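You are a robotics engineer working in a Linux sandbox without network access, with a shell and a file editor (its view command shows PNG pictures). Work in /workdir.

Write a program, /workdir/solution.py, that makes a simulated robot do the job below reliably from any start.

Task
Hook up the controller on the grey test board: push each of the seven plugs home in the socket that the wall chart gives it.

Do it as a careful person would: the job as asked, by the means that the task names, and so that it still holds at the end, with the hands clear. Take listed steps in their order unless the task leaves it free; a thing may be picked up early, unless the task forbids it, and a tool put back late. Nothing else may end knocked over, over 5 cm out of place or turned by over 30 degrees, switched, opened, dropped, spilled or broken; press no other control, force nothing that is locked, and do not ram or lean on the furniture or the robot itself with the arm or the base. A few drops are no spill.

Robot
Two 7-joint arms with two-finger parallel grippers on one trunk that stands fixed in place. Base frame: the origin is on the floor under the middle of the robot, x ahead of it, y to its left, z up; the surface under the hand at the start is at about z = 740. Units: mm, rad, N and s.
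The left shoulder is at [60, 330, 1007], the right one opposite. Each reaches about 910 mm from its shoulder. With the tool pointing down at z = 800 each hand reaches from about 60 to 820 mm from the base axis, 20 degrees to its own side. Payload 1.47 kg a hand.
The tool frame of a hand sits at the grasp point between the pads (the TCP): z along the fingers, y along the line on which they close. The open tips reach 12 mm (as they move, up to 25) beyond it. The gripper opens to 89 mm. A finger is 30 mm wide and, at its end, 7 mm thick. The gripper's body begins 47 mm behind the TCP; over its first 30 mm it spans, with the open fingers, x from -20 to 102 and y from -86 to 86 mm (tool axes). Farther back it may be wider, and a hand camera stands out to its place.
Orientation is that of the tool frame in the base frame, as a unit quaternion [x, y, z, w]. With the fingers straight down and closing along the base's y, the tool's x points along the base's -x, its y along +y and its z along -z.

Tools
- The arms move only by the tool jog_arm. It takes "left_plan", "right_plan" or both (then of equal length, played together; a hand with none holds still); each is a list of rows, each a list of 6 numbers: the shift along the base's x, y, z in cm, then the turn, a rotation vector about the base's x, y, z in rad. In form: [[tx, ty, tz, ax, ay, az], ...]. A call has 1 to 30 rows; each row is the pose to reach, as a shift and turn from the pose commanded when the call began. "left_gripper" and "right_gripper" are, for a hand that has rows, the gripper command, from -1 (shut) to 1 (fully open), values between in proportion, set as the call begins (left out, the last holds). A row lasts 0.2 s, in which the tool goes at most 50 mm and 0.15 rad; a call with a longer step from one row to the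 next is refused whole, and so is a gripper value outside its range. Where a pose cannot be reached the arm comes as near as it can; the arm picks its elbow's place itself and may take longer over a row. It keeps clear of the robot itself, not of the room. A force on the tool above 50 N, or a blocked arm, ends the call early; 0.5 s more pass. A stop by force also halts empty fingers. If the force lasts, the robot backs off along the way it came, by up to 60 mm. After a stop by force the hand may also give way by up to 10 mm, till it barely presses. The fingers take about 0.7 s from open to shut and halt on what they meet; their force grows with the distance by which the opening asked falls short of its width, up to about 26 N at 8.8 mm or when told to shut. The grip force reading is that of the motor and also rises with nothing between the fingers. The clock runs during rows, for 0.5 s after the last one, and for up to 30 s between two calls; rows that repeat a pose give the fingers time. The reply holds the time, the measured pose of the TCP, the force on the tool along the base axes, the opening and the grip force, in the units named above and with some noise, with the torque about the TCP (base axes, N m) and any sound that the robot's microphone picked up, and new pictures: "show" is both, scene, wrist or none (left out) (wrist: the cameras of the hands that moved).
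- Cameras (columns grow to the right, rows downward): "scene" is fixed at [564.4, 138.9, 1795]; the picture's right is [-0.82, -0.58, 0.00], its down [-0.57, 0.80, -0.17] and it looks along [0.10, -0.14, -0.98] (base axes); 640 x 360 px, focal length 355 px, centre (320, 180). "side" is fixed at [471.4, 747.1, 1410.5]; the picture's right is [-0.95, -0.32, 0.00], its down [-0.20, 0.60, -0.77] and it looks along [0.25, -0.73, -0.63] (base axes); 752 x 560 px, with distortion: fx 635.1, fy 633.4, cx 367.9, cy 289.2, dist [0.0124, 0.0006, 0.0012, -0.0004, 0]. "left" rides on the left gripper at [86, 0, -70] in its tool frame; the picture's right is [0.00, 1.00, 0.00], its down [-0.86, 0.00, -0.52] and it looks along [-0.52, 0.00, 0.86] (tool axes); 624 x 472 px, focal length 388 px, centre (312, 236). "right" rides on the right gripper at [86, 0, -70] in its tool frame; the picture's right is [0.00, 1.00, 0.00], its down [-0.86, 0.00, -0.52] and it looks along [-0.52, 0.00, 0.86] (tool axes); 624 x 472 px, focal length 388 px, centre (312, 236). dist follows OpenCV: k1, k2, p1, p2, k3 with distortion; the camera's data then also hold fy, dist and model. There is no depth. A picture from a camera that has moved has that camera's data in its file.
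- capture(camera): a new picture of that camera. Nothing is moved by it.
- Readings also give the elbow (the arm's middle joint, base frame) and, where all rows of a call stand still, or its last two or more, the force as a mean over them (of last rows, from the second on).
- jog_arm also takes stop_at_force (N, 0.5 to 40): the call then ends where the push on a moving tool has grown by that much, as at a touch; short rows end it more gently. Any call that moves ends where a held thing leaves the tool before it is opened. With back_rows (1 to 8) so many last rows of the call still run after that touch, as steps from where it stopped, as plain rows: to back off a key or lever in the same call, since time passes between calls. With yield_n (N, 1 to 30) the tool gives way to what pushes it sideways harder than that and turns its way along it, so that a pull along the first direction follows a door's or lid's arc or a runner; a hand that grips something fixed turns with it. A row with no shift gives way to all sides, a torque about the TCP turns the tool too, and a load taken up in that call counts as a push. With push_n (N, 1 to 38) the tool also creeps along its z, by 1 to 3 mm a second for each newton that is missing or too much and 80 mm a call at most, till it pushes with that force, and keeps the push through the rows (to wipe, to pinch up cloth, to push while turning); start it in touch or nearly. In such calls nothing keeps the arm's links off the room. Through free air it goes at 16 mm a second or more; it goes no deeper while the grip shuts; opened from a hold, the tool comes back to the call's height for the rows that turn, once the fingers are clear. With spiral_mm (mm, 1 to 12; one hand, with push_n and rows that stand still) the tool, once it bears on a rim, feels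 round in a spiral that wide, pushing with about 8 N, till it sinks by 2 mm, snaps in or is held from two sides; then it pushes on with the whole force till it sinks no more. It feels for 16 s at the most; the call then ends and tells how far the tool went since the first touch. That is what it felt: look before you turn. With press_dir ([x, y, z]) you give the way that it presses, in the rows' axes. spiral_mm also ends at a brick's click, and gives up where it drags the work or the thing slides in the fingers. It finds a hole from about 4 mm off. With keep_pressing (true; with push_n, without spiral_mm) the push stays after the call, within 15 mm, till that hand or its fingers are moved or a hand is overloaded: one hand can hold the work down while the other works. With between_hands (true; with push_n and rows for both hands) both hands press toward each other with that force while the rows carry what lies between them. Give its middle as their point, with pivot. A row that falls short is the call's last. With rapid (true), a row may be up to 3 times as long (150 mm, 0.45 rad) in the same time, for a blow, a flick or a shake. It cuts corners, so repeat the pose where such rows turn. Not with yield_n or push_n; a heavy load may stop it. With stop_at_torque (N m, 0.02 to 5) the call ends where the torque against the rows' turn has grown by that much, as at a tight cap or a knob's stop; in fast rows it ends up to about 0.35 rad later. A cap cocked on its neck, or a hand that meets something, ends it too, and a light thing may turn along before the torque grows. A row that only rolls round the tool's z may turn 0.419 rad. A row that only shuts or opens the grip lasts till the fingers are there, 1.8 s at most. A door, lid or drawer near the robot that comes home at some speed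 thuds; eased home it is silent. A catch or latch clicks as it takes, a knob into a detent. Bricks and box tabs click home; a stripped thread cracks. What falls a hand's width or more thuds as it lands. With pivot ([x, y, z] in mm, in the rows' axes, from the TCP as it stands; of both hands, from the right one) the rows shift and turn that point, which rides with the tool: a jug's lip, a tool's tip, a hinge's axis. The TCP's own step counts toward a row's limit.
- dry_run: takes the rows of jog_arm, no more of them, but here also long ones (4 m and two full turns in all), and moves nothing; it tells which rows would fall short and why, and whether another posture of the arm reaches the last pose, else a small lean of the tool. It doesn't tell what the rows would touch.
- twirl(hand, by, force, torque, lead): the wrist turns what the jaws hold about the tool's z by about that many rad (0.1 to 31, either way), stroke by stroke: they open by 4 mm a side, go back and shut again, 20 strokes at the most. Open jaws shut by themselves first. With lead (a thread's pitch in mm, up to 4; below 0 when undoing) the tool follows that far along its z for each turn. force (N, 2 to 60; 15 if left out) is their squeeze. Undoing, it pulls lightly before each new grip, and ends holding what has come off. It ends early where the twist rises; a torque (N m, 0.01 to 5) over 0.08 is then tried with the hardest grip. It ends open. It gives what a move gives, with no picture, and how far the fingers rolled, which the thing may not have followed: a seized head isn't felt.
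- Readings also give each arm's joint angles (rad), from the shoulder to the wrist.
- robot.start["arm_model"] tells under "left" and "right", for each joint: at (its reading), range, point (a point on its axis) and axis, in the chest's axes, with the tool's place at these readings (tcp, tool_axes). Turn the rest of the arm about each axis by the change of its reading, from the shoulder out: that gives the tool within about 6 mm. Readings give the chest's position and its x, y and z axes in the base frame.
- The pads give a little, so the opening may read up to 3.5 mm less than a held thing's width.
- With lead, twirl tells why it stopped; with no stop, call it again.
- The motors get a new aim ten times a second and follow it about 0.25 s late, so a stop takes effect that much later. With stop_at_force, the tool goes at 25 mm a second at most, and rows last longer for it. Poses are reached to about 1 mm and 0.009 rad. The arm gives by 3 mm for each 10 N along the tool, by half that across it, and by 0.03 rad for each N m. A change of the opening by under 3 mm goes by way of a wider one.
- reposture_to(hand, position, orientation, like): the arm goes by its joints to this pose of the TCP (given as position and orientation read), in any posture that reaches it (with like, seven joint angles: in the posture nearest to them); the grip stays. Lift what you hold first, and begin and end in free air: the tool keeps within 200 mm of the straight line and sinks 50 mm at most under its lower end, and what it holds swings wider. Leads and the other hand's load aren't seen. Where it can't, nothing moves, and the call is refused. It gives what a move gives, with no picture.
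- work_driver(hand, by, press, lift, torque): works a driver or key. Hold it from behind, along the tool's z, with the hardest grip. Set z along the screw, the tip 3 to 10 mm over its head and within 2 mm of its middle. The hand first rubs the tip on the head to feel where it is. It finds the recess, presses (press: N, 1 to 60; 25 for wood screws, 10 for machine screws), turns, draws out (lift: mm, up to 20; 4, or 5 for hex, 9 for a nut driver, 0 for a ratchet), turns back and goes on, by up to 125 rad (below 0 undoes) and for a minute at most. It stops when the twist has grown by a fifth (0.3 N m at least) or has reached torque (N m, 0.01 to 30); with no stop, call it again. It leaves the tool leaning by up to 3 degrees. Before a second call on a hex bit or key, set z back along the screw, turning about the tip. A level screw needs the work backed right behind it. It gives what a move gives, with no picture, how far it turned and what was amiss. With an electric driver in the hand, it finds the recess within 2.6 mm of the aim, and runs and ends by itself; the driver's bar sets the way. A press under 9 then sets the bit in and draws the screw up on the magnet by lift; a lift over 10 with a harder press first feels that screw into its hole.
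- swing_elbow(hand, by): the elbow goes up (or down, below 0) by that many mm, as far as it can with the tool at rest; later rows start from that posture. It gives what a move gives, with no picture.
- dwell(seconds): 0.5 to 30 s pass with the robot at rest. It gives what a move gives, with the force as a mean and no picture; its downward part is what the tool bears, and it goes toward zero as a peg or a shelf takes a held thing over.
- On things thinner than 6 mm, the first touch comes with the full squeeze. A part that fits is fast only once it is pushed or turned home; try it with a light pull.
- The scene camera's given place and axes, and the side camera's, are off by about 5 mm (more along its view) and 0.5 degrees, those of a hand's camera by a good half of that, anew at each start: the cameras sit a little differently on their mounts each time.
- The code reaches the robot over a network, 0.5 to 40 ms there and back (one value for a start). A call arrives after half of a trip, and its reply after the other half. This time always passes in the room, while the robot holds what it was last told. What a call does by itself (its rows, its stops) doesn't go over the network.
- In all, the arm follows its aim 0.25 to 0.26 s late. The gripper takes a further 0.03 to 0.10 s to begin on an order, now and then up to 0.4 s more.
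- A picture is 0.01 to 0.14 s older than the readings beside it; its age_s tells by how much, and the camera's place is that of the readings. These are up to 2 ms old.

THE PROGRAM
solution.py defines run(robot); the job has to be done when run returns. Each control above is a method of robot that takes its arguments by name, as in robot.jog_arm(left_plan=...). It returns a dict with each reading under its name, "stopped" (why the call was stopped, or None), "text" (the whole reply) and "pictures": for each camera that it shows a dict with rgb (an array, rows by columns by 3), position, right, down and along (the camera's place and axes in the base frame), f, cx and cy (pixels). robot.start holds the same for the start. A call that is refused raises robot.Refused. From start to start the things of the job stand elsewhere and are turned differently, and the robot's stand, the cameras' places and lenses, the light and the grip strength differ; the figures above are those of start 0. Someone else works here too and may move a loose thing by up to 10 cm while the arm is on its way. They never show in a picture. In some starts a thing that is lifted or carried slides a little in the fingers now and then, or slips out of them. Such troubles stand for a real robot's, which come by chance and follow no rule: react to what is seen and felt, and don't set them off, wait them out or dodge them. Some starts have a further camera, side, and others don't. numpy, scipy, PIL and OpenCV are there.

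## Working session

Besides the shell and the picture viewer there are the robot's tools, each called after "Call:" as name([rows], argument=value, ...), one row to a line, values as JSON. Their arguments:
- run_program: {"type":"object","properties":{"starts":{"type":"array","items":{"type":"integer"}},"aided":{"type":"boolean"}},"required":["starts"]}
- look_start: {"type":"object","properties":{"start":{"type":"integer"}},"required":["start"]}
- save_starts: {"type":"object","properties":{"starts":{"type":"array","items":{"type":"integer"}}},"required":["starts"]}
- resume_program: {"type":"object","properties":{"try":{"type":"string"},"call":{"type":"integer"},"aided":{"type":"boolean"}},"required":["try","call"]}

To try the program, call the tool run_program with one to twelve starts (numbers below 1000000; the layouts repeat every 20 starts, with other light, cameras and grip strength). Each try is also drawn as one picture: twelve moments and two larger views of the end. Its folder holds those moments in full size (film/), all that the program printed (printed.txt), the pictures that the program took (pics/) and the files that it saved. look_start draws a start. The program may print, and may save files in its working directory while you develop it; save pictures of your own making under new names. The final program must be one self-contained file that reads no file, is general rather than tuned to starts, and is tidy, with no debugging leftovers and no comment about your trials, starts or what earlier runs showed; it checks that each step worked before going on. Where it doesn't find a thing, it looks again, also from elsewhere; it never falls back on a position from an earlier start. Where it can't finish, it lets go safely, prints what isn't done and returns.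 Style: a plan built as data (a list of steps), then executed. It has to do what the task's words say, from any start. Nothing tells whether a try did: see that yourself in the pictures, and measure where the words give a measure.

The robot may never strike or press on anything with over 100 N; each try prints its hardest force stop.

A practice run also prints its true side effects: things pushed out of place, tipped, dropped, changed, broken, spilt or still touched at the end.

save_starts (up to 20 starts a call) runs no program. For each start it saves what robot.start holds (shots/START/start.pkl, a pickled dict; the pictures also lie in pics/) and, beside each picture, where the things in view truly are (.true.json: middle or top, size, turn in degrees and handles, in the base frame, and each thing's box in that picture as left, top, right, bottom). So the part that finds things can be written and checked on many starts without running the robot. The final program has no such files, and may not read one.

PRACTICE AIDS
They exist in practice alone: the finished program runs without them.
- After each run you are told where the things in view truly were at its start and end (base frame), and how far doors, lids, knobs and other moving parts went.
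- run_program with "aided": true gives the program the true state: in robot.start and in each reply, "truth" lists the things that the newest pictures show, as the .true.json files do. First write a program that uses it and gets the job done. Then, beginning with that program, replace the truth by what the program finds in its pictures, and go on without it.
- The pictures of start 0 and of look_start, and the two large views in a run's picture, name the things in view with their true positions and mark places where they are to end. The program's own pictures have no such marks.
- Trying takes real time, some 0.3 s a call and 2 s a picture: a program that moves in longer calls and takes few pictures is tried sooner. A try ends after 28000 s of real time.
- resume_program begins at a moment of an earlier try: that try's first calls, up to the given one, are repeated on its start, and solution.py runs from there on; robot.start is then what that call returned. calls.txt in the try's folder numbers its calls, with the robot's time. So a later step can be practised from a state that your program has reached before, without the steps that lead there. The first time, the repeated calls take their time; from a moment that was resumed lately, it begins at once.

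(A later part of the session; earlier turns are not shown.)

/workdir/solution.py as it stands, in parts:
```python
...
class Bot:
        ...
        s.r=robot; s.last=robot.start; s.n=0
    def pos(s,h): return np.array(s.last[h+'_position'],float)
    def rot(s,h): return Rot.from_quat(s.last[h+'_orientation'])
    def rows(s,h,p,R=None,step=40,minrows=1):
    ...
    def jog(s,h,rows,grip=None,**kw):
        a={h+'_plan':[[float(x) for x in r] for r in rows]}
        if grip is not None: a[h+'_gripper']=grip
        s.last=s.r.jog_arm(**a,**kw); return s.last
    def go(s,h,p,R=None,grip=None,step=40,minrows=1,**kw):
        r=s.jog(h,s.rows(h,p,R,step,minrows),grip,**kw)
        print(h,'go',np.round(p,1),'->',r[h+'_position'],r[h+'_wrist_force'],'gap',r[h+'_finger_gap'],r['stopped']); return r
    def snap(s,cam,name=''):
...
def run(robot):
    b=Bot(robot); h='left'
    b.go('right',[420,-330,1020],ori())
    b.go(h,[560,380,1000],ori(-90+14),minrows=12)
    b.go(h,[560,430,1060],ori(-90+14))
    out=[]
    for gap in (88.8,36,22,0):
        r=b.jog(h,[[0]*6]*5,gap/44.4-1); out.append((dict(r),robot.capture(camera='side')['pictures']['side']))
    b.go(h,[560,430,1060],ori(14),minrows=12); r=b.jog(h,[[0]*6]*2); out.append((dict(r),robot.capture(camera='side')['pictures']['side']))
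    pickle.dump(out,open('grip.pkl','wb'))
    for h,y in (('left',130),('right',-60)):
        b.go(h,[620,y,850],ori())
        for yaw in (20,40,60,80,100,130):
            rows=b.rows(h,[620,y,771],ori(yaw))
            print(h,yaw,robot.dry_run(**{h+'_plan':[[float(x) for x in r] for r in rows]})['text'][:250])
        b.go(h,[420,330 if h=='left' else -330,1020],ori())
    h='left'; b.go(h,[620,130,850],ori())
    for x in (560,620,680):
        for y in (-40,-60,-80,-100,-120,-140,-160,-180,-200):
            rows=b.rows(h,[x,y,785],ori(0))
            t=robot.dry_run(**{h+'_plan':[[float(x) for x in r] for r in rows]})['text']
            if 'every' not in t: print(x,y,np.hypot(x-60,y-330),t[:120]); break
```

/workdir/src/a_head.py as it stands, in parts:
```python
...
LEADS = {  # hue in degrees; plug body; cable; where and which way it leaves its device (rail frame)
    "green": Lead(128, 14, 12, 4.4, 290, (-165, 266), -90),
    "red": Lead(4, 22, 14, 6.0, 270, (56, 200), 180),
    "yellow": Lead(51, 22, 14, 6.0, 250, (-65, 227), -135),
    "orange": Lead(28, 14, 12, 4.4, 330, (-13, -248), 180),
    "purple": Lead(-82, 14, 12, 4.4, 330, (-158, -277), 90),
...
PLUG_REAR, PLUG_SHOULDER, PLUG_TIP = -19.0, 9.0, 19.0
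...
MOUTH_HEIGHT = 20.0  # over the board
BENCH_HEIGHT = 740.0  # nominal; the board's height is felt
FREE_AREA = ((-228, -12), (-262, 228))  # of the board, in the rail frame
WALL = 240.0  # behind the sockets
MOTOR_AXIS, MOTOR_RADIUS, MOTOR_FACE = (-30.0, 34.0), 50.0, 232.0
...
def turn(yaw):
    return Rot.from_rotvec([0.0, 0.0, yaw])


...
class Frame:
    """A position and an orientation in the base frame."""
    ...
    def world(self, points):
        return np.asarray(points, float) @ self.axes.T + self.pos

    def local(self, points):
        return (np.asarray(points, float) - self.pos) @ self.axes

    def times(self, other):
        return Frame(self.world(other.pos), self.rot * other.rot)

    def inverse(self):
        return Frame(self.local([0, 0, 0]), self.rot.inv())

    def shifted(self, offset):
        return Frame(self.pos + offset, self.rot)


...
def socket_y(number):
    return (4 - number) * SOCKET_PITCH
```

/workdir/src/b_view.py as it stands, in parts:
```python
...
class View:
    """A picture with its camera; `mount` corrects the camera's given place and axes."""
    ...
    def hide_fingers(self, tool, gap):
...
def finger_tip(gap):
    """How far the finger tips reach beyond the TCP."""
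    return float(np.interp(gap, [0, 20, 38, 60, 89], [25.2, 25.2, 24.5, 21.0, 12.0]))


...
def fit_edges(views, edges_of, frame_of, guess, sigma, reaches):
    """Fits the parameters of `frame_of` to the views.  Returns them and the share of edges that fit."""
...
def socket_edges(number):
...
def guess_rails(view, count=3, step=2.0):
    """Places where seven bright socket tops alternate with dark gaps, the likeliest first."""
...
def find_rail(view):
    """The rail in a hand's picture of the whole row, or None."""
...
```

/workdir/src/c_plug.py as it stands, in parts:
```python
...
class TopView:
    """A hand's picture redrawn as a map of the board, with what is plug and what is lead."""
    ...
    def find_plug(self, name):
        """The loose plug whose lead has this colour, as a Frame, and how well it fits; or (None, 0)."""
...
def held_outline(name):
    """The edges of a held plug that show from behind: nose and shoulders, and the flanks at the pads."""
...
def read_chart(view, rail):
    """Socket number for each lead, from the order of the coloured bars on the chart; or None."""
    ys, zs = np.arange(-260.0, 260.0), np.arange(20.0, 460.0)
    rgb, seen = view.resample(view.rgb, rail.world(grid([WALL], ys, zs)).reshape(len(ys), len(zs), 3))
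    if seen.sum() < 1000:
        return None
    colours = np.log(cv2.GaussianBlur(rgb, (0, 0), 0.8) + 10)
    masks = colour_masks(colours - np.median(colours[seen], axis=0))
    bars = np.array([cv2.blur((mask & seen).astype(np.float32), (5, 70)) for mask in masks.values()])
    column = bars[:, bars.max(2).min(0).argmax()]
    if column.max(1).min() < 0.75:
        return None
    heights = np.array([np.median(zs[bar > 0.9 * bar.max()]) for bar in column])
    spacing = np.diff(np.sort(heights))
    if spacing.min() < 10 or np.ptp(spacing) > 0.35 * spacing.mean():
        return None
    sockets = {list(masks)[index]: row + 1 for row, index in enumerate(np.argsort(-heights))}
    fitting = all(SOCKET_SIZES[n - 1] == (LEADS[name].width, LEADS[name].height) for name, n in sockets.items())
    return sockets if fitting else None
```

View /workdir/dev/m1.png

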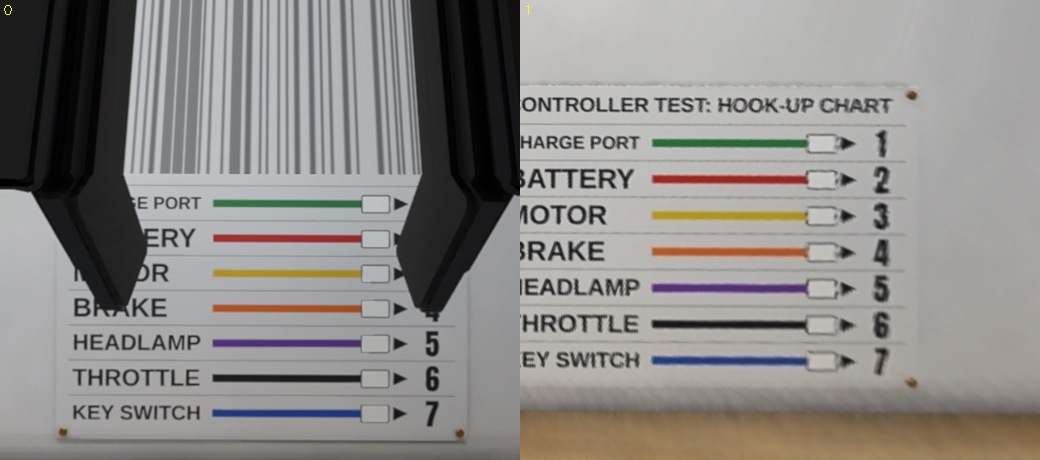

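```bash
cd /workdir; sed -i 's/WALL = 240.0/WALL = 275.0/; ' src/a_head.py; sed -i 's/np.arange(20.0, 460.0)/np.arange(-10.0, 430.0)/' src/c_plug.py
cat > src/d_hand.py <<'E'
# ---------------------------------------------------------------- the hands

FINGERS_DOWN = Rot.from_quat([0, 1, 0, 0])
FULL_GAP = 88.8
ARM_SPAN, WRIST_BACK, WRIST_UP = 649.0, 76.0, 247.0
POSTURE = {"left": [0.6, 0.4, -0.2, 1.45, 0.1, 1.3, -2.75], "right": [0.7, 0.5, -0.2, 1.3, 0.1, 1.3, -2.6]}


class StepFailed(Exception):
    """A step did not have the result that it should have."""


def tool_pose(pos, yaw=0.0, pitch=0.0, roll=0.0):
    """Fingers down and camera behind them; pitch raises the fingers to the front."""
    return Frame(pos, turn(yaw) * Rot.from_rotvec([roll, 0, 0]) * Rot.from_rotvec([0, -pitch, 0]) * FINGERS_DOWN)


class Hand:
    """One arm: absolute moves over jog_arm, and its calibrated camera."""

    def __init__(self, robot, name):
        self.robot, self.name, self.side = robot, name, 1 if name == "left" else -1
        self.reply = robot.start
        self.aim = self.tool
        self.shoulder = np.add(robot.start["chest position"], robot.start["arm_model"][name]["point"][0])
        self.mount, self.rail = np.zeros(6), None

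    @property
    def tool(self):
        return Frame(self.reply[self.name + "_position"], Rot.from_quat(self.reply[self.name + "_orientation"]))

    @property
    def gap(self):
        return self.reply[self.name + "_finger_gap"]

    @property
    def force(self):
        return np.array(self.reply[self.name + "_wrist_force"], float)

    def spare_reach(self, pos):
        """How much farther the arm could stretch with the fingers down at this place."""
        dx, dy, dz = np.subtract(pos, self.shoulder)
        return ARM_SPAN - np.hypot(np.hypot(dx, dy) - WRIST_BACK, dz + WRIST_UP)

    def within_reach(self, pos, spare=12.0):
        pos = np.array(pos, float)
        while self.spare_reach(pos) < spare and abs(pos[1] - self.shoulder[1]) > 5:
            pos[1] += 5 * np.sign(self.shoulder[1] - pos[1])
        return pos

    def path(self, goals, step):
        poses, last = [], self.aim
        for goal in goals:
            shift, spin = goal.pos - last.pos, (goal.rot * last.rot.inv()).as_rotvec()
            count = int(max(1, np.ceil(np.linalg.norm(shift) / step), np.ceil(np.linalg.norm(spin) / 0.12)))
            poses += [Frame(last.pos + shift * k, Rot.from_rotvec(spin * k) * last.rot)
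                      for k in np.arange(1, count + 1) / count]
            last = goal
        return poses

    def rows(self, poses):
        return [[float(v) for v in (*(pose.pos - self.aim.pos) / 10, *(pose.rot * self.aim.rot.inv()).as_rotvec())]
                for pose in poses]

    def can_follow(self, *goals):
        return "short" not in self.robot.dry_run(**{self.name + "_plan": self.rows(self.path(goals, 150)[:30])})["text"]

    def move(self, *goals, step=35.0, gap=None, touch=None, rest=0):
        """Goes through the poses.  Returns False if stopped by a touch of `touch` newtons."""
        poses = self.path(goals, step) + [goals[-1]] * rest
        options = {} if touch is None else {"stop_at_force": touch}
        if gap is not None:
            options[self.name + "_gripper"] = float(np.clip(2 * gap / FULL_GAP - 1, -1, 1))
        self.sounds = ""
        for first in range(0, len(poses), 30):
            part, start = poses[first:first + 30], self.aim
            self.reply = self.robot.jog_arm(**{self.name + "_plan": self.rows(part)}, **options)
            self.sounds += str(self.reply.get("heard", ""))
            stopped = self.reply["stopped"]
            if stopped and "as much as was asked" in stopped:
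                self.aim = start
                self.aim = min([start] + self.path(part, 0.2), key=lambda p: np.linalg.norm(p.pos - self.tool.pos))
                return False
            if stopped or "out of reach" in self.reply["text"]:
                self.aim = self.tool
                raise StepFailed(f"the {self.name} hand did not get there: {stopped or 'out of reach'}")
            self.aim = part[-1]
        return True

    def set_gap(self, gap):
        self.move(self.aim, gap=gap, rest=2)

    def settle(self, goal, tolerance, tries=6):
        """Corrects the arm's own error, in free air, until the TCP reads within `tolerance` (x, y, z)."""
        for _ in range(tries):
            error = goal.pos - self.tool.pos
            if np.all(np.abs(error) <= tolerance):
                break
            self.move(Frame(self.aim.pos + np.clip(0.8 * error, -2, 2), goal.rot))

    def travel(self, goal, gap=FULL_GAP):
        """A long way through free air, ending in the arm's usual posture."""
        try:
            self.reply = self.robot.reposture_to(hand=self.name, position=[float(v) for v in goal.pos],
                                                 orientation=[float(v) for v in goal.rot.as_quat()],
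                                                 like=POSTURE[self.name])
            self.aim = goal if np.linalg.norm(self.tool.pos - goal.pos) < 4 else self.tool
        except self.robot.Refused:
            pass
        self.move(goal, gap=gap, rest=1)

    def look(self):
        view = View(self.robot.capture(camera=self.name)["pictures"][self.name], self.mount)
        view.hide_fingers(self.tool, self.gap)
        return view


E
cat > src/e_job.py <<'E'
# ---------------------------------------------------------------- the job

OVERVIEW = (-133.0, 256.0)  # of the TCP, behind and above the sockets' mouths
SAFE_HEIGHT = 125.0  # of the TCP over the mouths: the finger tips clear everything on the board
CARRY_LIFT = 26.0
GRIP_ALONG = -9.0  # of the TCP in the plug's frame; the fingers then end just short of the shoulder


class Job:
    def __init__(self, robot):
        self.robot = robot
        self.hands = [Hand(robot, "left"), Hand(robot, "right")]
        self.rail = None
        self.sockets = None
        self.loose = {}
        self.home = set()
        self.active = None

    # -- moving about

    def rise(self, hand):
        level = (self.rail.pos[2] if self.rail else BENCH_HEIGHT + 24) + SAFE_HEIGHT
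        if hand.aim.pos[2] < level - 1:
            hand.move(hand.aim.shifted([0, 0, level - hand.aim.pos[2]]))

    def park(self, hand):
        self.rise(hand)
        hand.travel(tool_pose([500, hand.side * 340, BENCH_HEIGHT + 280]))

    def use(self, hand):
        """Takes the other hand out of the way and brings this one over the board."""
        if self.active is not hand:
            self.park(self.hands[1] if hand is self.hands[0] else self.hands[0])
            self.active = hand
            self.rise(hand)
            hand.travel(self.overview_pose(hand, self.rail))

    def overview_pose(self, hand, rail, sideways=0.0):
        return tool_pose(hand.within_reach(rail.world([OVERVIEW[0], sideways, OVERVIEW[1]])), rail.yaw)

    # -- getting to know the place

    def find_sockets(self):
        fixed = self.robot.start["pictures"]["scene"]
        guesses = guess_rails(View(fixed), 1)
        guesses += [Frame([x, y, guesses[0].pos[2]], 0.0) for x in (700, 620) for y in (50, -50, 150, -150)]
        for guess in guesses:
            self.rail = guess
            hand = self.hands[0] if guess.pos[1] > 0 else self.hands[1]
            self.use(hand)
            hand.move(self.overview_pose(hand, guess), rest=1)
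            self.rail = find_rail(hand.look())
            if self.rail:
                return
        raise StepFailed("the row of sockets was not found")

    def read_chart(self):
        hand = self.active
        for back, sideways, height, pitch in ((-90, 0, 240, 0.95), (-120, 40, 300, 0.8), (-60, -40, 200, 1.05)):
            hand.move(tool_pose(self.rail.world([back, sideways, height]), self.rail.yaw, pitch), rest=1)
            self.sockets = read_chart(hand.look(), self.rail)
            if self.sockets:
                break
        hand.travel(self.overview_pose(hand, self.rail))
        if not self.sockets:
            raise StepFailed("the wall chart could not be read")

    def calibrate(self, hand):
        """Finds this hand's camera error and the sockets as this arm sees and feels them."""
        self.use(hand)
        hand.move(self.overview_pose(hand, self.rail), rest=1)
        views = [hand.look()]
        for yaw, pitch, height in ((0.7, 0.0, 125), (0.0, 0.3, 110), (0.0, 0.0, 110)):
            pos = hand.within_reach(self.rail.world([-30, hand.side * 50, height]), 25)
            hand.move(tool_pose(pos, self.rail.yaw + hand.side * yaw, pitch), rest=2)
            views.append(hand.look())
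        rail, hand.mount, share = calibrate(views, find_rail(views[0]) or self.rail)
        if share < 0.3:
            raise StepFailed("the sockets did not match in the hand's pictures")
        board = self.feel_board(hand, TopView(views[0], rail, np.arange(-200, 0, 1.0), np.arange(-180, 180, 1.0)))
        hand.rail, hand.mount, _ = calibrate(views, rail, board + MOUTH_HEIGHT)
        self.rail = hand.rail

    def feel_board(self, hand, top):
        """Touches a bare spot of the board with the finger tips and returns its height."""
        bare = (top.clear > 0) & ~top.leads & (top.white < 0.6)
        room = cv2.distanceTransform(np.pad(bare, 1).astype(np.uint8), cv2.DIST_L2, 3)[1:-1, 1:-1] * top.step
        cells, room = top.cells[::4, ::4].reshape(-1, 3), room[::4, ::4].ravel()
        spots = top.rail.world(cells * [1, 1, 0]) + [0, 0, finger_tip(0) - MOUTH_HEIGHT]
        merit = [min(r, 32) - 0.02 * abs(c[1] - hand.side * 50) - 99 * (hand.spare_reach(s) < 30)
                 for r, c, s in zip(room, cells, spots)]
        spot = tool_pose(spots[np.argmax(merit)], top.rail.yaw)
        hand.move(spot.shifted([0, 0, 100]), gap=0)
        hand.move(spot.shifted([0, 0, 25]), step=25)
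        touched = (not hand.move(spot.shifted([0, 0, 6]), step=4, touch=4)
                   or not hand.move(spot.shifted([0, 0, -6]), step=1, touch=3))
        height = hand.tool.pos[2]
        hand.move(spot.shifted([0, 0, 80]))
        if not touched or abs(height - spot.pos[2]) > 4:
            raise StepFailed("the board was not where it was seen")
        return height - finger_tip(0)

    def survey(self):
        """Finds the plugs that are not home yet."""
        hand = self.active
        self.rise(hand)
        hand.move(self.overview_pose(hand, hand.rail), gap=FULL_GAP, rest=1)
        self.top = TopView(hand.look(), hand.rail, np.arange(-260, 10, 1.0), np.arange(-300, 280, 1.0))
        self.loose = {}
        for name in LEADS:
            if name not in self.home:
                plug, _ = self.top.find_plug(name)
                if plug:
                    self.loose[name] = plug

    # -- one plug

    def hand_for(self, *places):
        return max(self.hands, key=lambda h: min(min(h.spare_reach(p) for p in places), 40) + 8 * (h is self.active))

    def close_look(self, hand, name):
        rail, plug = hand.rail, self.loose[name]
        for _ in range(3):
            self.rise(hand)
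            pos = plug.pos + rail.axes @ [10, 0, 0]
            pos[2] = rail.pos[2] + SAFE_HEIGHT - 15
            hand.move(tool_pose(hand.within_reach(pos), rail.yaw), gap=FULL_GAP, rest=1)
            x, y, _ = rail.local(plug.pos)
            top = TopView(hand.look(), rail, np.arange(x - 90, x + 70, 0.5), np.arange(y - 110, y + 110, 0.5))
            seen, _ = top.find_plug(name)
            if seen is None:
                break
            near, plug = np.linalg.norm(seen.pos - plug.pos) < 25, seen
            self.loose[name] = plug
            if near:
                return top, plug
        raise StepFailed(f"the {name} plug is not where it was")

    def pick(self, hand, name):
        lead = LEADS[name]
        top, plug = self.close_look(hand, name)
        pos = plug.world([GRIP_ALONG, 0, 0])
        pos[2] = hand.rail.pos[2] - MOUTH_HEIGHT + finger_tip(lead.width) + 2.5
        goal = tool_pose(pos, plug.yaw)
        hand.move(goal.shifted([0, 0, 100]), gap=lead.width + 10, rest=1)
        hand.move(goal.shifted([0, 0, 60]), goal.shifted([0, 0, 20]), step=20)
        hand.settle(goal.shifted([0, 0, 20]), [1.2, 1.0, 9])
        if not hand.move(goal, step=2.5, touch=4):
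            raise StepFailed(f"a finger met something beside the {name} plug")
        hand.set_gap(0)
        if abs(hand.gap - lead.width) > 1.2:
            raise StepFailed(f"the {name} plug is not between the fingers")
        held = hand.tool.inverse().times(plug)
        return Frame(held.pos * [1, 0, 1], Rot.from_rotvec([0, 0, 0]) * FINGERS_DOWN)

    def plug_in(self, name):
        number = self.sockets[name]
        hand = self.hand_for(self.loose[name].pos, self.rail.world([-15, socket_y(number), 20]))
        self.use(hand)
        held = self.pick(hand, name)
        rail = hand.rail

        def pose(standoff, y=0.0, z=0.0):
            return Frame(rail.world([-PLUG_TIP - standoff, socket_y(number) + y, z]), rail.rot).times(held.inverse())

        lifted = hand.aim.shifted([0, 0, CARRY_LIFT])
        above = lifted.pos[2] - pose(0).pos[2]
        hand.move(lifted, pose(32, 0, above), pose(22), step=14, rest=2)
        view = hand.look()
        view.clear[:] = 1
        tool = hand.tool
        (dx, dy, dz), plug_share = fit_edges([view], lambda *_: held_outline(name), lambda p: tool.times(held).shifted(p),
                                             [0, 0, 0], [2, 1, 0.05], (7, 4, 2.5, 2))
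        offset, socket_share = fit_edges([view], lambda *_: socket_edges(number), rail.shifted, [0, 0, 0], [0.05, 1, 1], (5, 3, 2))
        self.note("inhand", name, np.round([dx, dy, dz], 2), round(plug_share, 2), "socket", offset.round(2), round(socket_share, 2))
        goal = pose(3).shifted([-dx, offset[1] - dy, 0])
        hand.move(goal, step=5)
        hand.settle(goal, [1.5, 0.35, 0.35])
        self.note("aimed", (hand.tool.pos - goal.pos).round(2))
        hand.look()
        start = hand.aim
        hand.move(start.shifted(rail.axes @ [24, 0, 0]), step=1.2, touch=22)
        self.note("pushed", (hand.tool.pos - goal.pos).round(2), hand.force, hand.sounds)
        held_fast = not hand.move(hand.aim.shifted(rail.axes @ [-5, 0, 0]), step=0.6, touch=4)
        self.note("pulled", held_fast, (hand.tool.pos - goal.pos).round(2), hand.force, hand.sounds)
        if not held_fast:
            raise StepFailed("not fast")
        hand.set_gap(LEADS[name].width + 10)
        hand.move(hand.aim.shifted([0, 0, 30]), step=10)
        self.home.add(name)
        del self.loose[name]

    def set_aside(self, name, x, y):
        spot = self.rail.world([x, y, 0])
        hand = self.hand_for(self.loose[name].pos, spot)
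        self.use(hand)
        self.pick(hand, name)
        level = hand.aim.pos[2]
        goal = tool_pose([*self.rail.world([x + GRIP_ALONG, y, 0])[:2], level], self.rail.yaw)
        hand.move(hand.aim.shifted([0, 0, 16]), goal.shifted([0, 0, 16]), step=14)
        hand.move(goal, step=2.5, touch=3)
        hand.set_gap(LEADS[name].width + 10)
        hand.move(hand.aim.shifted([0, 0, 30]), step=10)
        self.loose[name] = Frame([*spot[:2], self.loose[name].pos[2]], self.rail.yaw)

    def note(self, *a):
        print("   ", *a)


E
cat > dev/tail1.py <<'E'
import pickle
class Spy:
    def __init__(s,r):
        s.r=r; s.start=r.start; s.Refused=r.Refused; s.n=0; s.truth={}; s.log=[]; s.last=r.start; s.tag=''
    def __getattr__(s,k):
        def f(**kw):
            r=getattr(s.r,k)(**kw); s.n+=1
            if k in('jog_arm','reposture_to'): s.last=r
            for t in r.get('truth',[]) or []: s.truth[t['name']]=t
            s.log.append((s.n,s.tag,k,kw,{a:b for a,b in r.items() if a not in('pictures','text')}))
            if r.get('stopped') and 'as much as' not in r['stopped']: print('      STOP',s.n,r['stopped'])
            if r.get('heard') and r['heard']!='snap': print('      heard',s.n,r['heard'])
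            return r
        return f
def run(robot):
    robot=Spy(robot); j=Job(robot)
    j.find_sockets(); j.read_chart(); print(j.sockets)
    for h in sorted(j.hands,key=lambda h:h is not j.active):
        j.calibrate(h); print(h.name,h.rail.pos.round(2),np.degrees(h.rail.yaw).round(2),h.mount[:3].round(2))
    j.survey(); print({n:j.rail.local(p.pos)[:2].round().tolist() for n,p in j.loose.items()})
    plan=[('set_aside','green',-185,50),('set_aside','red',-45,140),('plug_in','yellow'),('plug_in','red'),('plug_in','green'),
      ('set_aside','purple',-185,-10),('set_aside','blue',-175,-60),('set_aside','black',-45,-138),('plug_in','orange'),('plug_in','black'),('plug_in','blue'),('plug_in','purple')]
    for st in plan:
        for k in range(2):
            robot.tag=str(st); print(robot.n,st)
            try:
                if st[1] not in j.loose: raise StepFailed('unseen')
                getattr(j,st[0])(*st[1:]); break
            except StepFailed as e:
                print('   FAILED',robot.n,e); h=j.active; h.look()
                h.set_gap(max(h.gap,LEADS[st[1]].width+10)); j.survey()
    j.survey()
    for h in j.hands: j.park(h)
    print('home',j.home,robot.last['time_s'])
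    pickle.dump(robot.log,open('log.pkl','wb'))
E
cat src/*.py dev/tail1.py > solution.py; python3 -c "import solution"
```

```text
(no output)
```

Call:
run_program(starts=[0], aided=true)

```text
start 0: the program ran to its end; ended at 403 s after 284 calls; force stops 0; side effects: none; picture: runs/006_start0/film.png
truly, at the start (base frame, mm): red lead middle [625.0, 239.0, 749.0]; red lead plug middle [601.0, 217.0, 751.0], turned -88.0 degrees; yellow lead middle [562.0, 212.0, 751.0]; yellow lead plug middle [625.0, 130.0, 751.0], turned -101.0 degrees; green lead middle [486.0, 192.0, 749.0]; green lead plug middle [546.0, 85.0, 750.0], turned -97.0 degrees; purple lead middle [497.0, -91.0, 750.0]; purple lead plug middle [558.0, 43.0, 750.0], turned -88.0 degrees; blue lead middle [566.0, -103.0, 749.0]; blue lead plug middle [630.0, 13.0, 750.0], turned -90.0 degrees; orange lead middle [587.0, -155.0, 752.0]; orange lead plug middle [631.0, -86.0, 750.0], turned -90.0 degrees; black lead middle [662.0, -166.0, 751.0]; black lead plug middle [652.0, -148.0, 750.0], turned -91.0 degrees; lithium cell middle [533.0, -377.0, 775.0], turned -90.0 degrees; lithium cell middle [599.0, -377.0, 775.0], turned -90.0 degrees
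truly, at the end (base frame, mm): red lead middle [653.0, 192.0, 754.0]; red lead plug middle [689.0, 132.0, 765.0], turned -90.0 degrees; yellow lead middle [598.0, 170.0, 755.0]; yellow lead plug middle [689.0, 86.0, 765.0], turned -90.0 degrees; green lead middle [553.0, 213.0, 756.0]; green lead plug middle [689.0, 178.0, 766.0], turned -90.0 degrees; purple lead middle [555.0, -99.0, 753.0]; purple lead plug middle [689.0, -6.0, 765.0], turned -90.0 degrees; blue lead middle [578.0, -148.0, 752.0]; blue lead plug middle [689.0, -98.0, 765.0], turned -90.0 degrees; orange lead middle [588.0, -155.0, 752.0]; orange lead plug middle [632.0, -87.0, 750.0], turned -91.0 degrees; black lead middle [662.0, -138.0, 751.0]; black lead plug middle [655.0, -106.0, 750.0], turned -95.0 degrees; yellow nut driver middle [558.0, 463.0, 809.0], turned -90.0 degrees; lithium cell middle [533.0, -377.0, 775.0], turned -90.0 degrees
{'green': 1, 'red': 2, 'yellow': 3, 'orange': 4, 'purple': 5, 'black': 6, 'blue': 7}
left [698.51  40.16 763.2 ] -0.09 [-2.31 -0.44 -1.31]
right [697.96  39.97 763.3 ] -0.0 [0.4  0.25 2.  ]
{'green': [-152.0, 45.0], 'red': [-96.0, 177.0], 'yellow': [-72.0, 90.0], 'orange': [-67.0, -127.0], 'purple': [-140.0, 3.0], 'black': [-46.0, -189.0], 'blue': [-68.0, -28.0]}
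44 ('set_aside', 'green', -185, 50)
54 ('set_aside', 'red', -45, 140)
69 ('plug_in', 'yellow')
    inhand yellow [-0.29 -0.27  0.  ] 0.86 socket [-0.   -0.14  0.13] 0.86
    aimed [ 0.33  0.06 -0.22]
    pushed [12.93 -0.24  0.58] [-4.1 -0.4  0.1] snap
    pulled True [12.63 -0.14  0.28] [-0.9 -0.5 -0.1] 
87 ('plug_in', 'red')
    inhand red [-0.25 -0.18  0.  ] 1.0 socket [-0.   -0.11 -0.02] 0.83
    aimed [ 0.57 -0.28 -0.28]
    pushed [12.67 -0.28  0.72] [-4.6 -0.6  1.7] snap
    pulled True [12.57 -0.28  0.62] [0.4 0.7 0.3] 
105 ('plug_in', 'green')
    inhand green [ 0.2  -0.36  0.  ] 1.0 socket [ 0.   -0.12  0.21] 0.6
    aimed [-0.07 -0.05  0.32]
    pushed [ 3.23 -1.25 -2.48] [-2.7  0.7  0.4] 
    pulled False [-0.87 -1.05 -3.08] [ 1.  -0.9  0.3] 
   FAILED 119 not fast
124 ('plug_in', 'green')
    inhand green [-1.5  -0.37 -0.  ] 0.73 socket [-0.   -0.23 -0.09] 0.67
    aimed [ 0.21  0.25 -0.4 ]
    pushed [11.61  0.15  1.2 ] [-5.2  0.   3.9] snap
    pulled True [11.31  0.15  0.9 ] [ 0.1 -0.4  0.7] 
145 ('set_aside', 'purple', -185, -10)
   FAILED 152 a finger met something beside the purple plug
157 ('set_aside', 'purple', -185, -10)
167 ('set_aside', 'blue', -175, -60)
178 ('set_aside', 'black', -45, -138)
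194 ('plug_in', 'orange')
   FAILED 204 a finger met something beside the orange plug
209 ('plug_in', 'orange')
   FAILED 215 a finger met something beside the orange plug
220 ('plug_in', 'black')
   FAILED 229 a finger met something beside the black plug
234 ('plug_in', 'black')
   FAILED 239 a finger met something beside the black plug
244 ('plug_in', 'blue')
    inhand blue [-0.4  -0.42 -0.  ] 0.77 socket [-0.   -0.15 -0.05] 0.51
    aimed [-0.98 -0.34 -0.3 ]
    pushed [12.62 -0.04  0.6 ] [-2.6 -0.4  3.2] snap
    pulled True [12.22 -0.14  0.3 ] [-0.4 -0.7  0.3] 
258 ('plug_in', 'purple')
    inhand purple [-0.13 -0.27  0.  ] 0.64 socket [-0.    0.05  0.22] 0.53
    aimed [0.61 0.11 0.1 ]
    pushed [13.01  0.21  1.  ] [-2.  -0.8  2.8] snap
    pulled True [12.71  0.11  0.9 ] [-0.1 -0.2  2.3] 
home {'blue', 'yellow', 'green', 'purple', 'red'} 403.4
```

```bash
cd /workdir; cat runs/006_start0/printed.txt | cut -c1-200
```

```text
{'green': 1, 'red': 2, 'yellow': 3, 'orange': 4, 'purple': 5, 'black': 6, 'blue': 7}
left [698.51  40.16 763.2 ] -0.09 [-2.31 -0.44 -1.31]
right [697.96  39.97 763.3 ] -0.0 [0.4  0.25 2.  ]
{'green': [-152.0, 45.0], 'red': [-96.0, 177.0], 'yellow': [-72.0, 90.0], 'orange': [-67.0, -127.0], 'purple': [-140.0, 3.0], 'black': [-46.0, -189.0], 'blue': [-68.0, -28.0]}
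44 ('set_aside', 'green', -185, 50)
54 ('set_aside', 'red', -45, 140)
69 ('plug_in', 'yellow')
    inhand yellow [-0.29 -0.27  0.  ] 0.86 socket [-0.   -0.14  0.13] 0.86
    aimed [ 0.33  0.06 -0.22]
    pushed [12.93 -0.24  0.58] [-4.1 -0.4  0.1] snap
    pulled True [12.63 -0.14  0.28] [-0.9 -0.5 -0.1] 
87 ('plug_in', 'red')
    inhand red [-0.25 -0.18  0.  ] 1.0 socket [-0.   -0.11 -0.02] 0.83
    aimed [ 0.57 -0.28 -0.28]
    pushed [12.67 -0.28  0.72] [-4.6 -0.6  1.7] snap
    pulled True [12.57 -0.28  0.62] [0.4 0.7 0.3] 
105 ('plug_in', 'green')
    inhand green [ 0.2  -0.36  0.  ] 1.0 socket [ 0.   -0.12  0.21] 0.6
    aimed [-0.07 -0.05  0.32]
    pushed [ 3.23 -1.25 -2.48] [-2.7  0.7  0.4] 
    pulled False [-0.87 -1.05 -3.08] [ 1.  -0.9  0.3] 
   FAILED 119 not fast
124 ('plug_in', 'green')
    inhand green [-1.5  -0.37 -0.  ] 0.73 socket [-0.   -0.23 -0.09] 0.67
    aimed [ 0.21  0.25 -0.4 ]
    pushed [11.61  0.15  1.2 ] [-5.2  0.   3.9] snap
    pulled True [11.31  0.15  0.9 ] [ 0.1 -0.4  0.7] 
145 ('set_aside', 'purple', -185, -10)
   FAILED 152 a finger met something beside the purple plug
157 ('set_aside', 'purple', -185, -10)
167 ('set_aside', 'blue', -175, -60)
178 ('set_aside', 'black', -45, -138)
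194 ('plug_in', 'orange')
   FAILED 204 a finger met something beside the orange plug
209 ('plug_in', 'orange')
   FAILED 215 a finger met something beside the orange plug
220 ('plug_in', 'black')
   FAILED 229 a finger met something beside the black plug
234 ('plug_in', 'black')
   FAILED 239 a finger met something beside the black plug
244 ('plug_in', 'blue')
    inhand blue [-0.4  -0.42 -0.  ] 0.77 socket [-0.   -0.15 -0.05] 0.51
    aimed [-0.98 -0.34 -0.3 ]
    pushed [12.62 -0.04  0.6 ] [-2.6 -0.4  3.2] snap
    pulled True [12.22 -0.14  0.3 ] [-0.4 -0.7  0.3] 
258 ('plug_in', 'purple')
    inhand purple [-0.13 -0.27  0.  ] 0.64 socket [-0.    0.05  0.22] 0.53
    aimed [0.61 0.11 0.1 ]
    pushed [13.01  0.21  1.  ] [-2.  -0.8  2.8] snap
    pulled True [12.71  0.11  0.9 ] [-0.1 -0.2  2.3] 
home {'blue', 'yellow', 'green', 'purple', 'red'} 403.4
```

```bash
cd /workdir && ls && wc -l src/*.py dev/*.py && cat src/a_head.py src/b_view.py
```

```text
dev
pics
runs
shots
solution.py
src
start0
   83 src/a_head.py
  195 src/b_view.py
  168 src/c_plug.py
  117 src/d_hand.py
  209 src/e_job.py
   26 dev/base.py
    7 dev/load.py
   14 dev/mont.py
   10 dev/t1.py
   33 dev/t2.py
   14 dev/t3.py
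   26 dev/t4.py
   20 dev/t5.py
   16 dev/t6.py
   12 dev/t7.py
   35 dev/tail1.py
   66 dev/vis0.py
   51 dev/vis1.py
 1102 total
"""Hook up the controller on the test board: seven plugs into the sockets that the wall chart names.

The hand cameras are calibrated on the row of sockets, the chart is read from the wall, and a plan
(a list of steps) is built from what lies on the board.  Every step looks before it moves and checks
its result; when one fails, the board is looked at again and the rest of the plan is built anew.
Units are mm, rad, N and s.  The rail frame has its origin in the mouth of the middle socket, x into
the sockets, y along the row towards socket 1, z up.  A plug's frame has its origin in the middle of
the plug and x towards its nose.
"""
from collections import namedtuple
from itertools import permutations, product

import cv2
import numpy as np
from scipy.ndimage import map_coordinates
from scipy.optimize import least_squares, minimize
from scipy.spatial.transform import Rotation as Rot

# ---------------------------------------------------------------- the parts

Lead = namedtuple("Lead", "hue width height thickness length anchor heading")
LEADS = {  # hue in degrees; plug body; cable; where and which way it leaves its device (rail frame)
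    "green": Lead(128, 14, 12, 4.4, 290, (-165, 266), -90),
    "red": Lead(4, 22, 14, 6.0, 270, (56, 200), 180),
    "yellow": Lead(51, 22, 14, 6.0, 250, (-65, 227), -135),
    "orange": Lead(28, 14, 12, 4.4, 330, (-13, -248), 180),
    "purple": Lead(-82, 14, 12, 4.4, 330, (-158, -277), 90),
    "black": Lead(None, 17, 12, 4.4, 290, (86, -204), 135),
    "blue": Lead(-142, 14, 12, 4.4, 310, (-75, -268), 90),
}
PLUG_REAR, PLUG_SHOULDER, PLUG_TIP = -19.0, 9.0, 19.0
SOCKET_SIZES = [(14, 12), (22, 14), (22, 14), (14, 12), (14, 12), (17, 12), (14, 12)]
SOCKET_PITCH = 46.0
MOUTH_HEIGHT = 20.0  # over the board
BENCH_HEIGHT = 740.0  # nominal; the board's height is felt
FREE_AREA = ((-228, -12), (-262, 228))  # of the board, in the rail frame
WALL = 275.0  # behind the sockets
MOTOR_AXIS, MOTOR_RADIUS, MOTOR_FACE = (-30.0, 34.0), 50.0, 232.0

# ---------------------------------------------------------------- geometry


def turn(yaw):
    return Rot.from_rotvec([0.0, 0.0, yaw])


def wrap(angle):
    return (angle + np.pi) % (2 * np.pi) - np.pi


class Frame:
    """A position and an orientation in the base frame."""

    def __init__(self, pos, rot):
        self.pos = np.array(pos, float)
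        self.rot = rot if isinstance(rot, Rot) else turn(rot)
        self.axes = self.rot.as_matrix()
        self.yaw = float(np.arctan2(self.axes[1, 0], self.axes[0, 0]))

    def world(self, points):
        return np.asarray(points, float) @ self.axes.T + self.pos

    def local(self, points):
        return (np.asarray(points, float) - self.pos) @ self.axes

    def times(self, other):
        return Frame(self.world(other.pos), self.rot * other.rot)

    def inverse(self):
        return Frame(self.local([0, 0, 0]), self.rot.inv())

    def shifted(self, offset):
        return Frame(self.pos + offset, self.rot)


def grid(*axes):
    return np.stack(np.meshgrid(*axes, indexing="ij"), -1).reshape(-1, len(axes))


def socket_y(number):
    return (4 - number) * SOCKET_PITCH


# ---------------------------------------------------------------- pictures


class View:
    """A picture with its camera; `mount` corrects the camera's given place and axes."""

    def __init__(self, picture, mount=None):
        self.rgb = np.asarray(picture["rgb"], np.float32)
        self.relief = cv2.GaussianBlur(self.rgb.mean(axis=2), (0, 0), 0.7)
        axes = np.array([picture["right"], picture["down"], picture["along"]], float).T
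        self.given = Frame(picture["position"], Rot.from_matrix(axes))
        self.focal = np.array([picture["f"], picture.get("fy", picture["f"])], float)
        self.centre = np.array([picture["cx"], picture["cy"]], float) - 0.5
        self.dist = np.array(picture.get("dist", np.zeros(5)), float)
        self.clear = np.ones(self.relief.shape, np.uint8)
        self.camera = self.given
        if mount is not None:
            self.remount(mount)

    def remount(self, mount):
        self.camera = self.given.times(Frame(mount[:3], Rot.from_rotvec(mount[3:6])))

    def project(self, points):
        local = self.camera.local(points)
        depth = np.maximum(local[..., 2], 1.0)
        x, y = local[..., 0] / depth, local[..., 1] / depth
        if self.dist.any():
            k1, k2, p1, p2, k3 = self.dist
            r2 = np.minimum(x * x + y * y, 4.0)
            gain = 1 + r2 * (k1 + r2 * (k2 + r2 * k3))
            x, y = (x * gain + 2 * p1 * x * y + p2 * (r2 + 2 * x * x),
                    y * gain + 2 * p2 * x * y + p1 * (r2 + 2 * y * y))
        return np.stack([x, y], -1) * self.focal + self.centre

    def hide_fingers(self, tool, gap):
        tip = finger_tip(gap) + 3
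        for side in (-1, 1):
            inner = gap / 2 - 3
            blade = grid([-17, 17], side * np.array([inner, inner + 15]), [tip])
            root = grid([-17, 20], side * np.array([inner, inner + 34]), [tip - 45])
            link = grid([-17, 20], side * np.array([inner, 90]), [-60])
            for part in (np.vstack([blade, root]), np.vstack([root, link])):
                hull = cv2.convexHull(np.int32(self.project(tool.world(part))))
                cv2.fillConvexPoly(self.clear, hull, 0)

    def resample(self, image, points):
        """The image at a 2D array of points, and where it shows them."""
        u, v = np.moveaxis(self.project(points).astype(np.float32), -1, 0)
        return (cv2.remap(image, u, v, cv2.INTER_LINEAR, borderMode=cv2.BORDER_REPLICATE),
                cv2.remap(self.clear, u, v, cv2.INTER_NEAREST) > 0)


def finger_tip(gap):
    """How far the finger tips reach beyond the TCP."""
    return float(np.interp(gap, [0, 20, 38, 60, 89], [25.2, 25.2, 24.5, 21.0, 12.0]))


def lookup(image, uv, order=1):
    return map_coordinates(image, [uv[..., 1], uv[..., 0]], order=order, mode="constant")


def edge(start, end, bright_side, count, trim=1.5):
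    """Rows of (point, direction, way to the bright side) along a straight edge."""
    start, end = np.array(start, float), np.array(end, float)
    along = (end - start) / np.linalg.norm(end - start)
    points = np.linspace(start + trim * along, end - trim * along, count)
    return np.hstack([points, np.tile(along, (count, 1)), np.tile(bright_side, (count, 1))])


Match = namedtuple("Match", "points pixels normals visible")


def match_edges(view, edges, frame, reach):
    """Looks across each model edge, up to `reach` pixels, for the step from dark to bright."""
    points = frame.world(edges[:, :3])
    uv = view.project(points)
    along = view.project(points + 0.5 * edges[:, 3:6] @ frame.axes.T) - uv
    along /= np.linalg.norm(along, axis=1, keepdims=True) + 1e-9
    normals = np.stack([-along[:, 1], along[:, 0]], 1)
    inward = view.project(points + 0.5 * edges[:, 6:9] @ frame.axes.T) - uv
    normals *= np.where((inward * normals).sum(1) < 0, -1, 1)[:, None]
    steps = np.arange(-reach - 1, reach + 1.01, 0.5)
    line = uv[:, None] + steps[None, :, None] * normals[:, None]
    profile = np.mean([lookup(view.relief, line + k * along[:, None]) for k in (-1, 0, 1)], axis=0)
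    slope, steps = profile[:, 2:] - profile[:, :-2], steps[1:-1]
    best = (slope * np.exp(-0.5 * (steps / reach) ** 2))[:, 1:-1].argmax(1) + 1
    row = np.arange(len(best))
    before, peak, after = (slope[row, best + k] for k in (-1, 0, 1))
    offset = steps[best] + 0.25 * (before - after) / np.minimum(before - 2 * peak + after, -1e-6)
    visible = (lookup(view.clear, line[:, 0], 0) > 0) & (lookup(view.clear, line[:, -1], 0) > 0)
    good = visible & (peak >= before) & (peak >= after) & (peak > 0.04 * profile[row, best + 1] + 1.5)
    return Match(edges[good, :3], (uv + offset[:, None] * normals)[good], normals[good], int(visible.sum()))


def misfit(view, match, frame):
    return ((view.project(frame.world(match.points)) - match.pixels) * match.normals).sum(1)


def share_fitting(view, match, frame, pixels=1.0):
    return float((np.abs(misfit(view, match, frame)) < pixels).sum() / max(match.visible, 12))


def fit_edges(views, edges_of, frame_of, guess, sigma, reaches):
    """Fits the parameters of `frame_of` to the views.  Returns them and the share of edges that fit."""
    guess, sigma = np.array(guess, float), np.array(sigma, float)
    scaled = np.zeros(len(guess))
    for reach in reaches:
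        frame = frame_of(guess + sigma * scaled)
        matches = [match_edges(view, edges_of(view, frame), frame, reach) for view in views]

        def residuals(values):
            trial = frame_of(guess + sigma * values)
            errors = np.concatenate([misfit(v, m, trial) for v, m in zip(views, matches)])
            soft = reach / 4
            return np.concatenate([np.sign(errors) * soft * np.sqrt(np.log1p((errors / soft) ** 2)), values])

        scaled = least_squares(residuals, scaled, max_nfev=8).x
    values = guess + sigma * scaled
    frame = frame_of(values)
    return values, min(share_fitting(v, m, frame, reaches[-1] / 2) for v, m in zip(views, matches))


# ---------------------------------------------------------------- the row of sockets


def socket_edges(number):
    width, height = SOCKET_SIZES[number - 1]
    y, low, high, depth = socket_y(number), -10.0, 11.2, 25.7
    side, mouth_y, mouth_z = width / 2 + 2.87, width / 2 - 1.76, height / 2 - 1.83
    parts = [edge((0, y - side, low), (0, y + side, low), (0, 0, 1), 7),
             edge((depth, y - side, high), (depth, y + side, high), (-1, 0, 0), 7)]
    for s in (-1, 1):
        parts += [edge((0, y - mouth_y, s * mouth_z), (0, y + mouth_y, s * mouth_z), (0, 0, s), 5),
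                  edge((0, y + s * mouth_y, -mouth_z), (0, y + s * mouth_y, mouth_z), (0, s, 0), 3),
                  edge((0, y + s * side, low), (0, y + s * side, high), (0, -s, 0), 7),
                  edge((0, y + s * side, high), (depth, y + s * side, high), (0, -s, 0), 7)]
    return np.vstack(parts)


RAIL_EDGES = np.vstack([socket_edges(number) for number in range(1, 8)])


def guess_rails(view, count=3, step=2.0):
    """Places where seven bright socket tops alternate with dark gaps, the likeliest first."""
    xs, ys = np.arange(400, 900, step), np.arange(-480, 480, step)
    level = BENCH_HEIGHT + 4 + MOUTH_HEIGHT
    image, seen = view.resample(np.log(view.relief + 12), grid(xs, ys, [level + 11]).reshape(len(xs), -1, 3))
    image = cv2.GaussianBlur(image, (0, 0), 1.0)

    def moved(yaw, y):
        dx, dy, _ = turn(yaw).apply([8, y, 0]) / step
        return cv2.warpAffine(image, np.float32([[1, 0, dy], [0, 1, dx]]), image.shape[::-1],
                              flags=cv2.INTER_LINEAR | cv2.WARP_INVERSE_MAP, borderMode=cv2.BORDER_REPLICATE)

    yaws, scores = np.radians(np.arange(-30, 30.1, 1.5)), []
    for yaw in yaws:
        gaps = [moved(yaw, socket_y(n + 0.5)) for n in range(8)]
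        contrast = np.array([(moved(yaw, socket_y(n) - 7) + moved(yaw, socket_y(n) + 7)) / 2
                             - np.maximum(gaps[n - 1], gaps[n]) for n in range(1, 8)])
        scores.append(np.clip(contrast, -0.3, 0.8).mean(0) + 0.2 * contrast.mean(0))
    best, which = np.where(seen, np.max(scores, axis=0), -9), np.argmax(scores, axis=0)
    guesses = []
    for _ in range(count):
        i, j = np.unravel_index(best.argmax(), best.shape)
        guesses.append(Frame([xs[i], ys[j], level], yaws[which[i, j]]))
        best[max(i - 4, 0):i + 5, max(j - 10, 0):j + 11] = -9
    return guesses


def find_rail(view):
    """The rail in a hand's picture of the whole row, or None."""
    fits = []
    for guess in guess_rails(view):
        for back in (-6, 0, 6):
            fits.append(fit_edges([view], lambda *_: RAIL_EDGES, lambda p: Frame(p[:3], p[3]),
                                  [*guess.world([back, 0, 0]), guess.yaw], [8, 8, 3, 0.05], (7, 5, 3, 2)))
    values, share = max(fits, key=lambda fit: fit[1])
    rail = Frame(values[:3], values[3])
    shares = [share_fitting(view, match_edges(view, socket_edges(n), rail, 2), rail) for n in range(1, 8)]
    return rail if share > 0.5 and min(shares) > 0.25 else None


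def calibrate(views, rail, mouth_height=None):
    """The rail and the camera's mounting error that explain all views, and the share that fits."""
    def frame_of(values):
        for view in views:
            view.remount(values[4:])
        return Frame(values[:3], values[3])

    height, doubt = (rail.pos[2], 4) if mouth_height is None else (mouth_height, 0.02)
    values, share = fit_edges(views, lambda *_: RAIL_EDGES, frame_of, [*rail.pos[:2], height, rail.yaw] + [0] * 6,
                              [5, 5, doubt, 0.03] + [3] * 3 + [0.005] * 3, (12, 9, 6, 4, 3, 2.5))
    return Frame(values[:3], values[3]), values[4:], share
```

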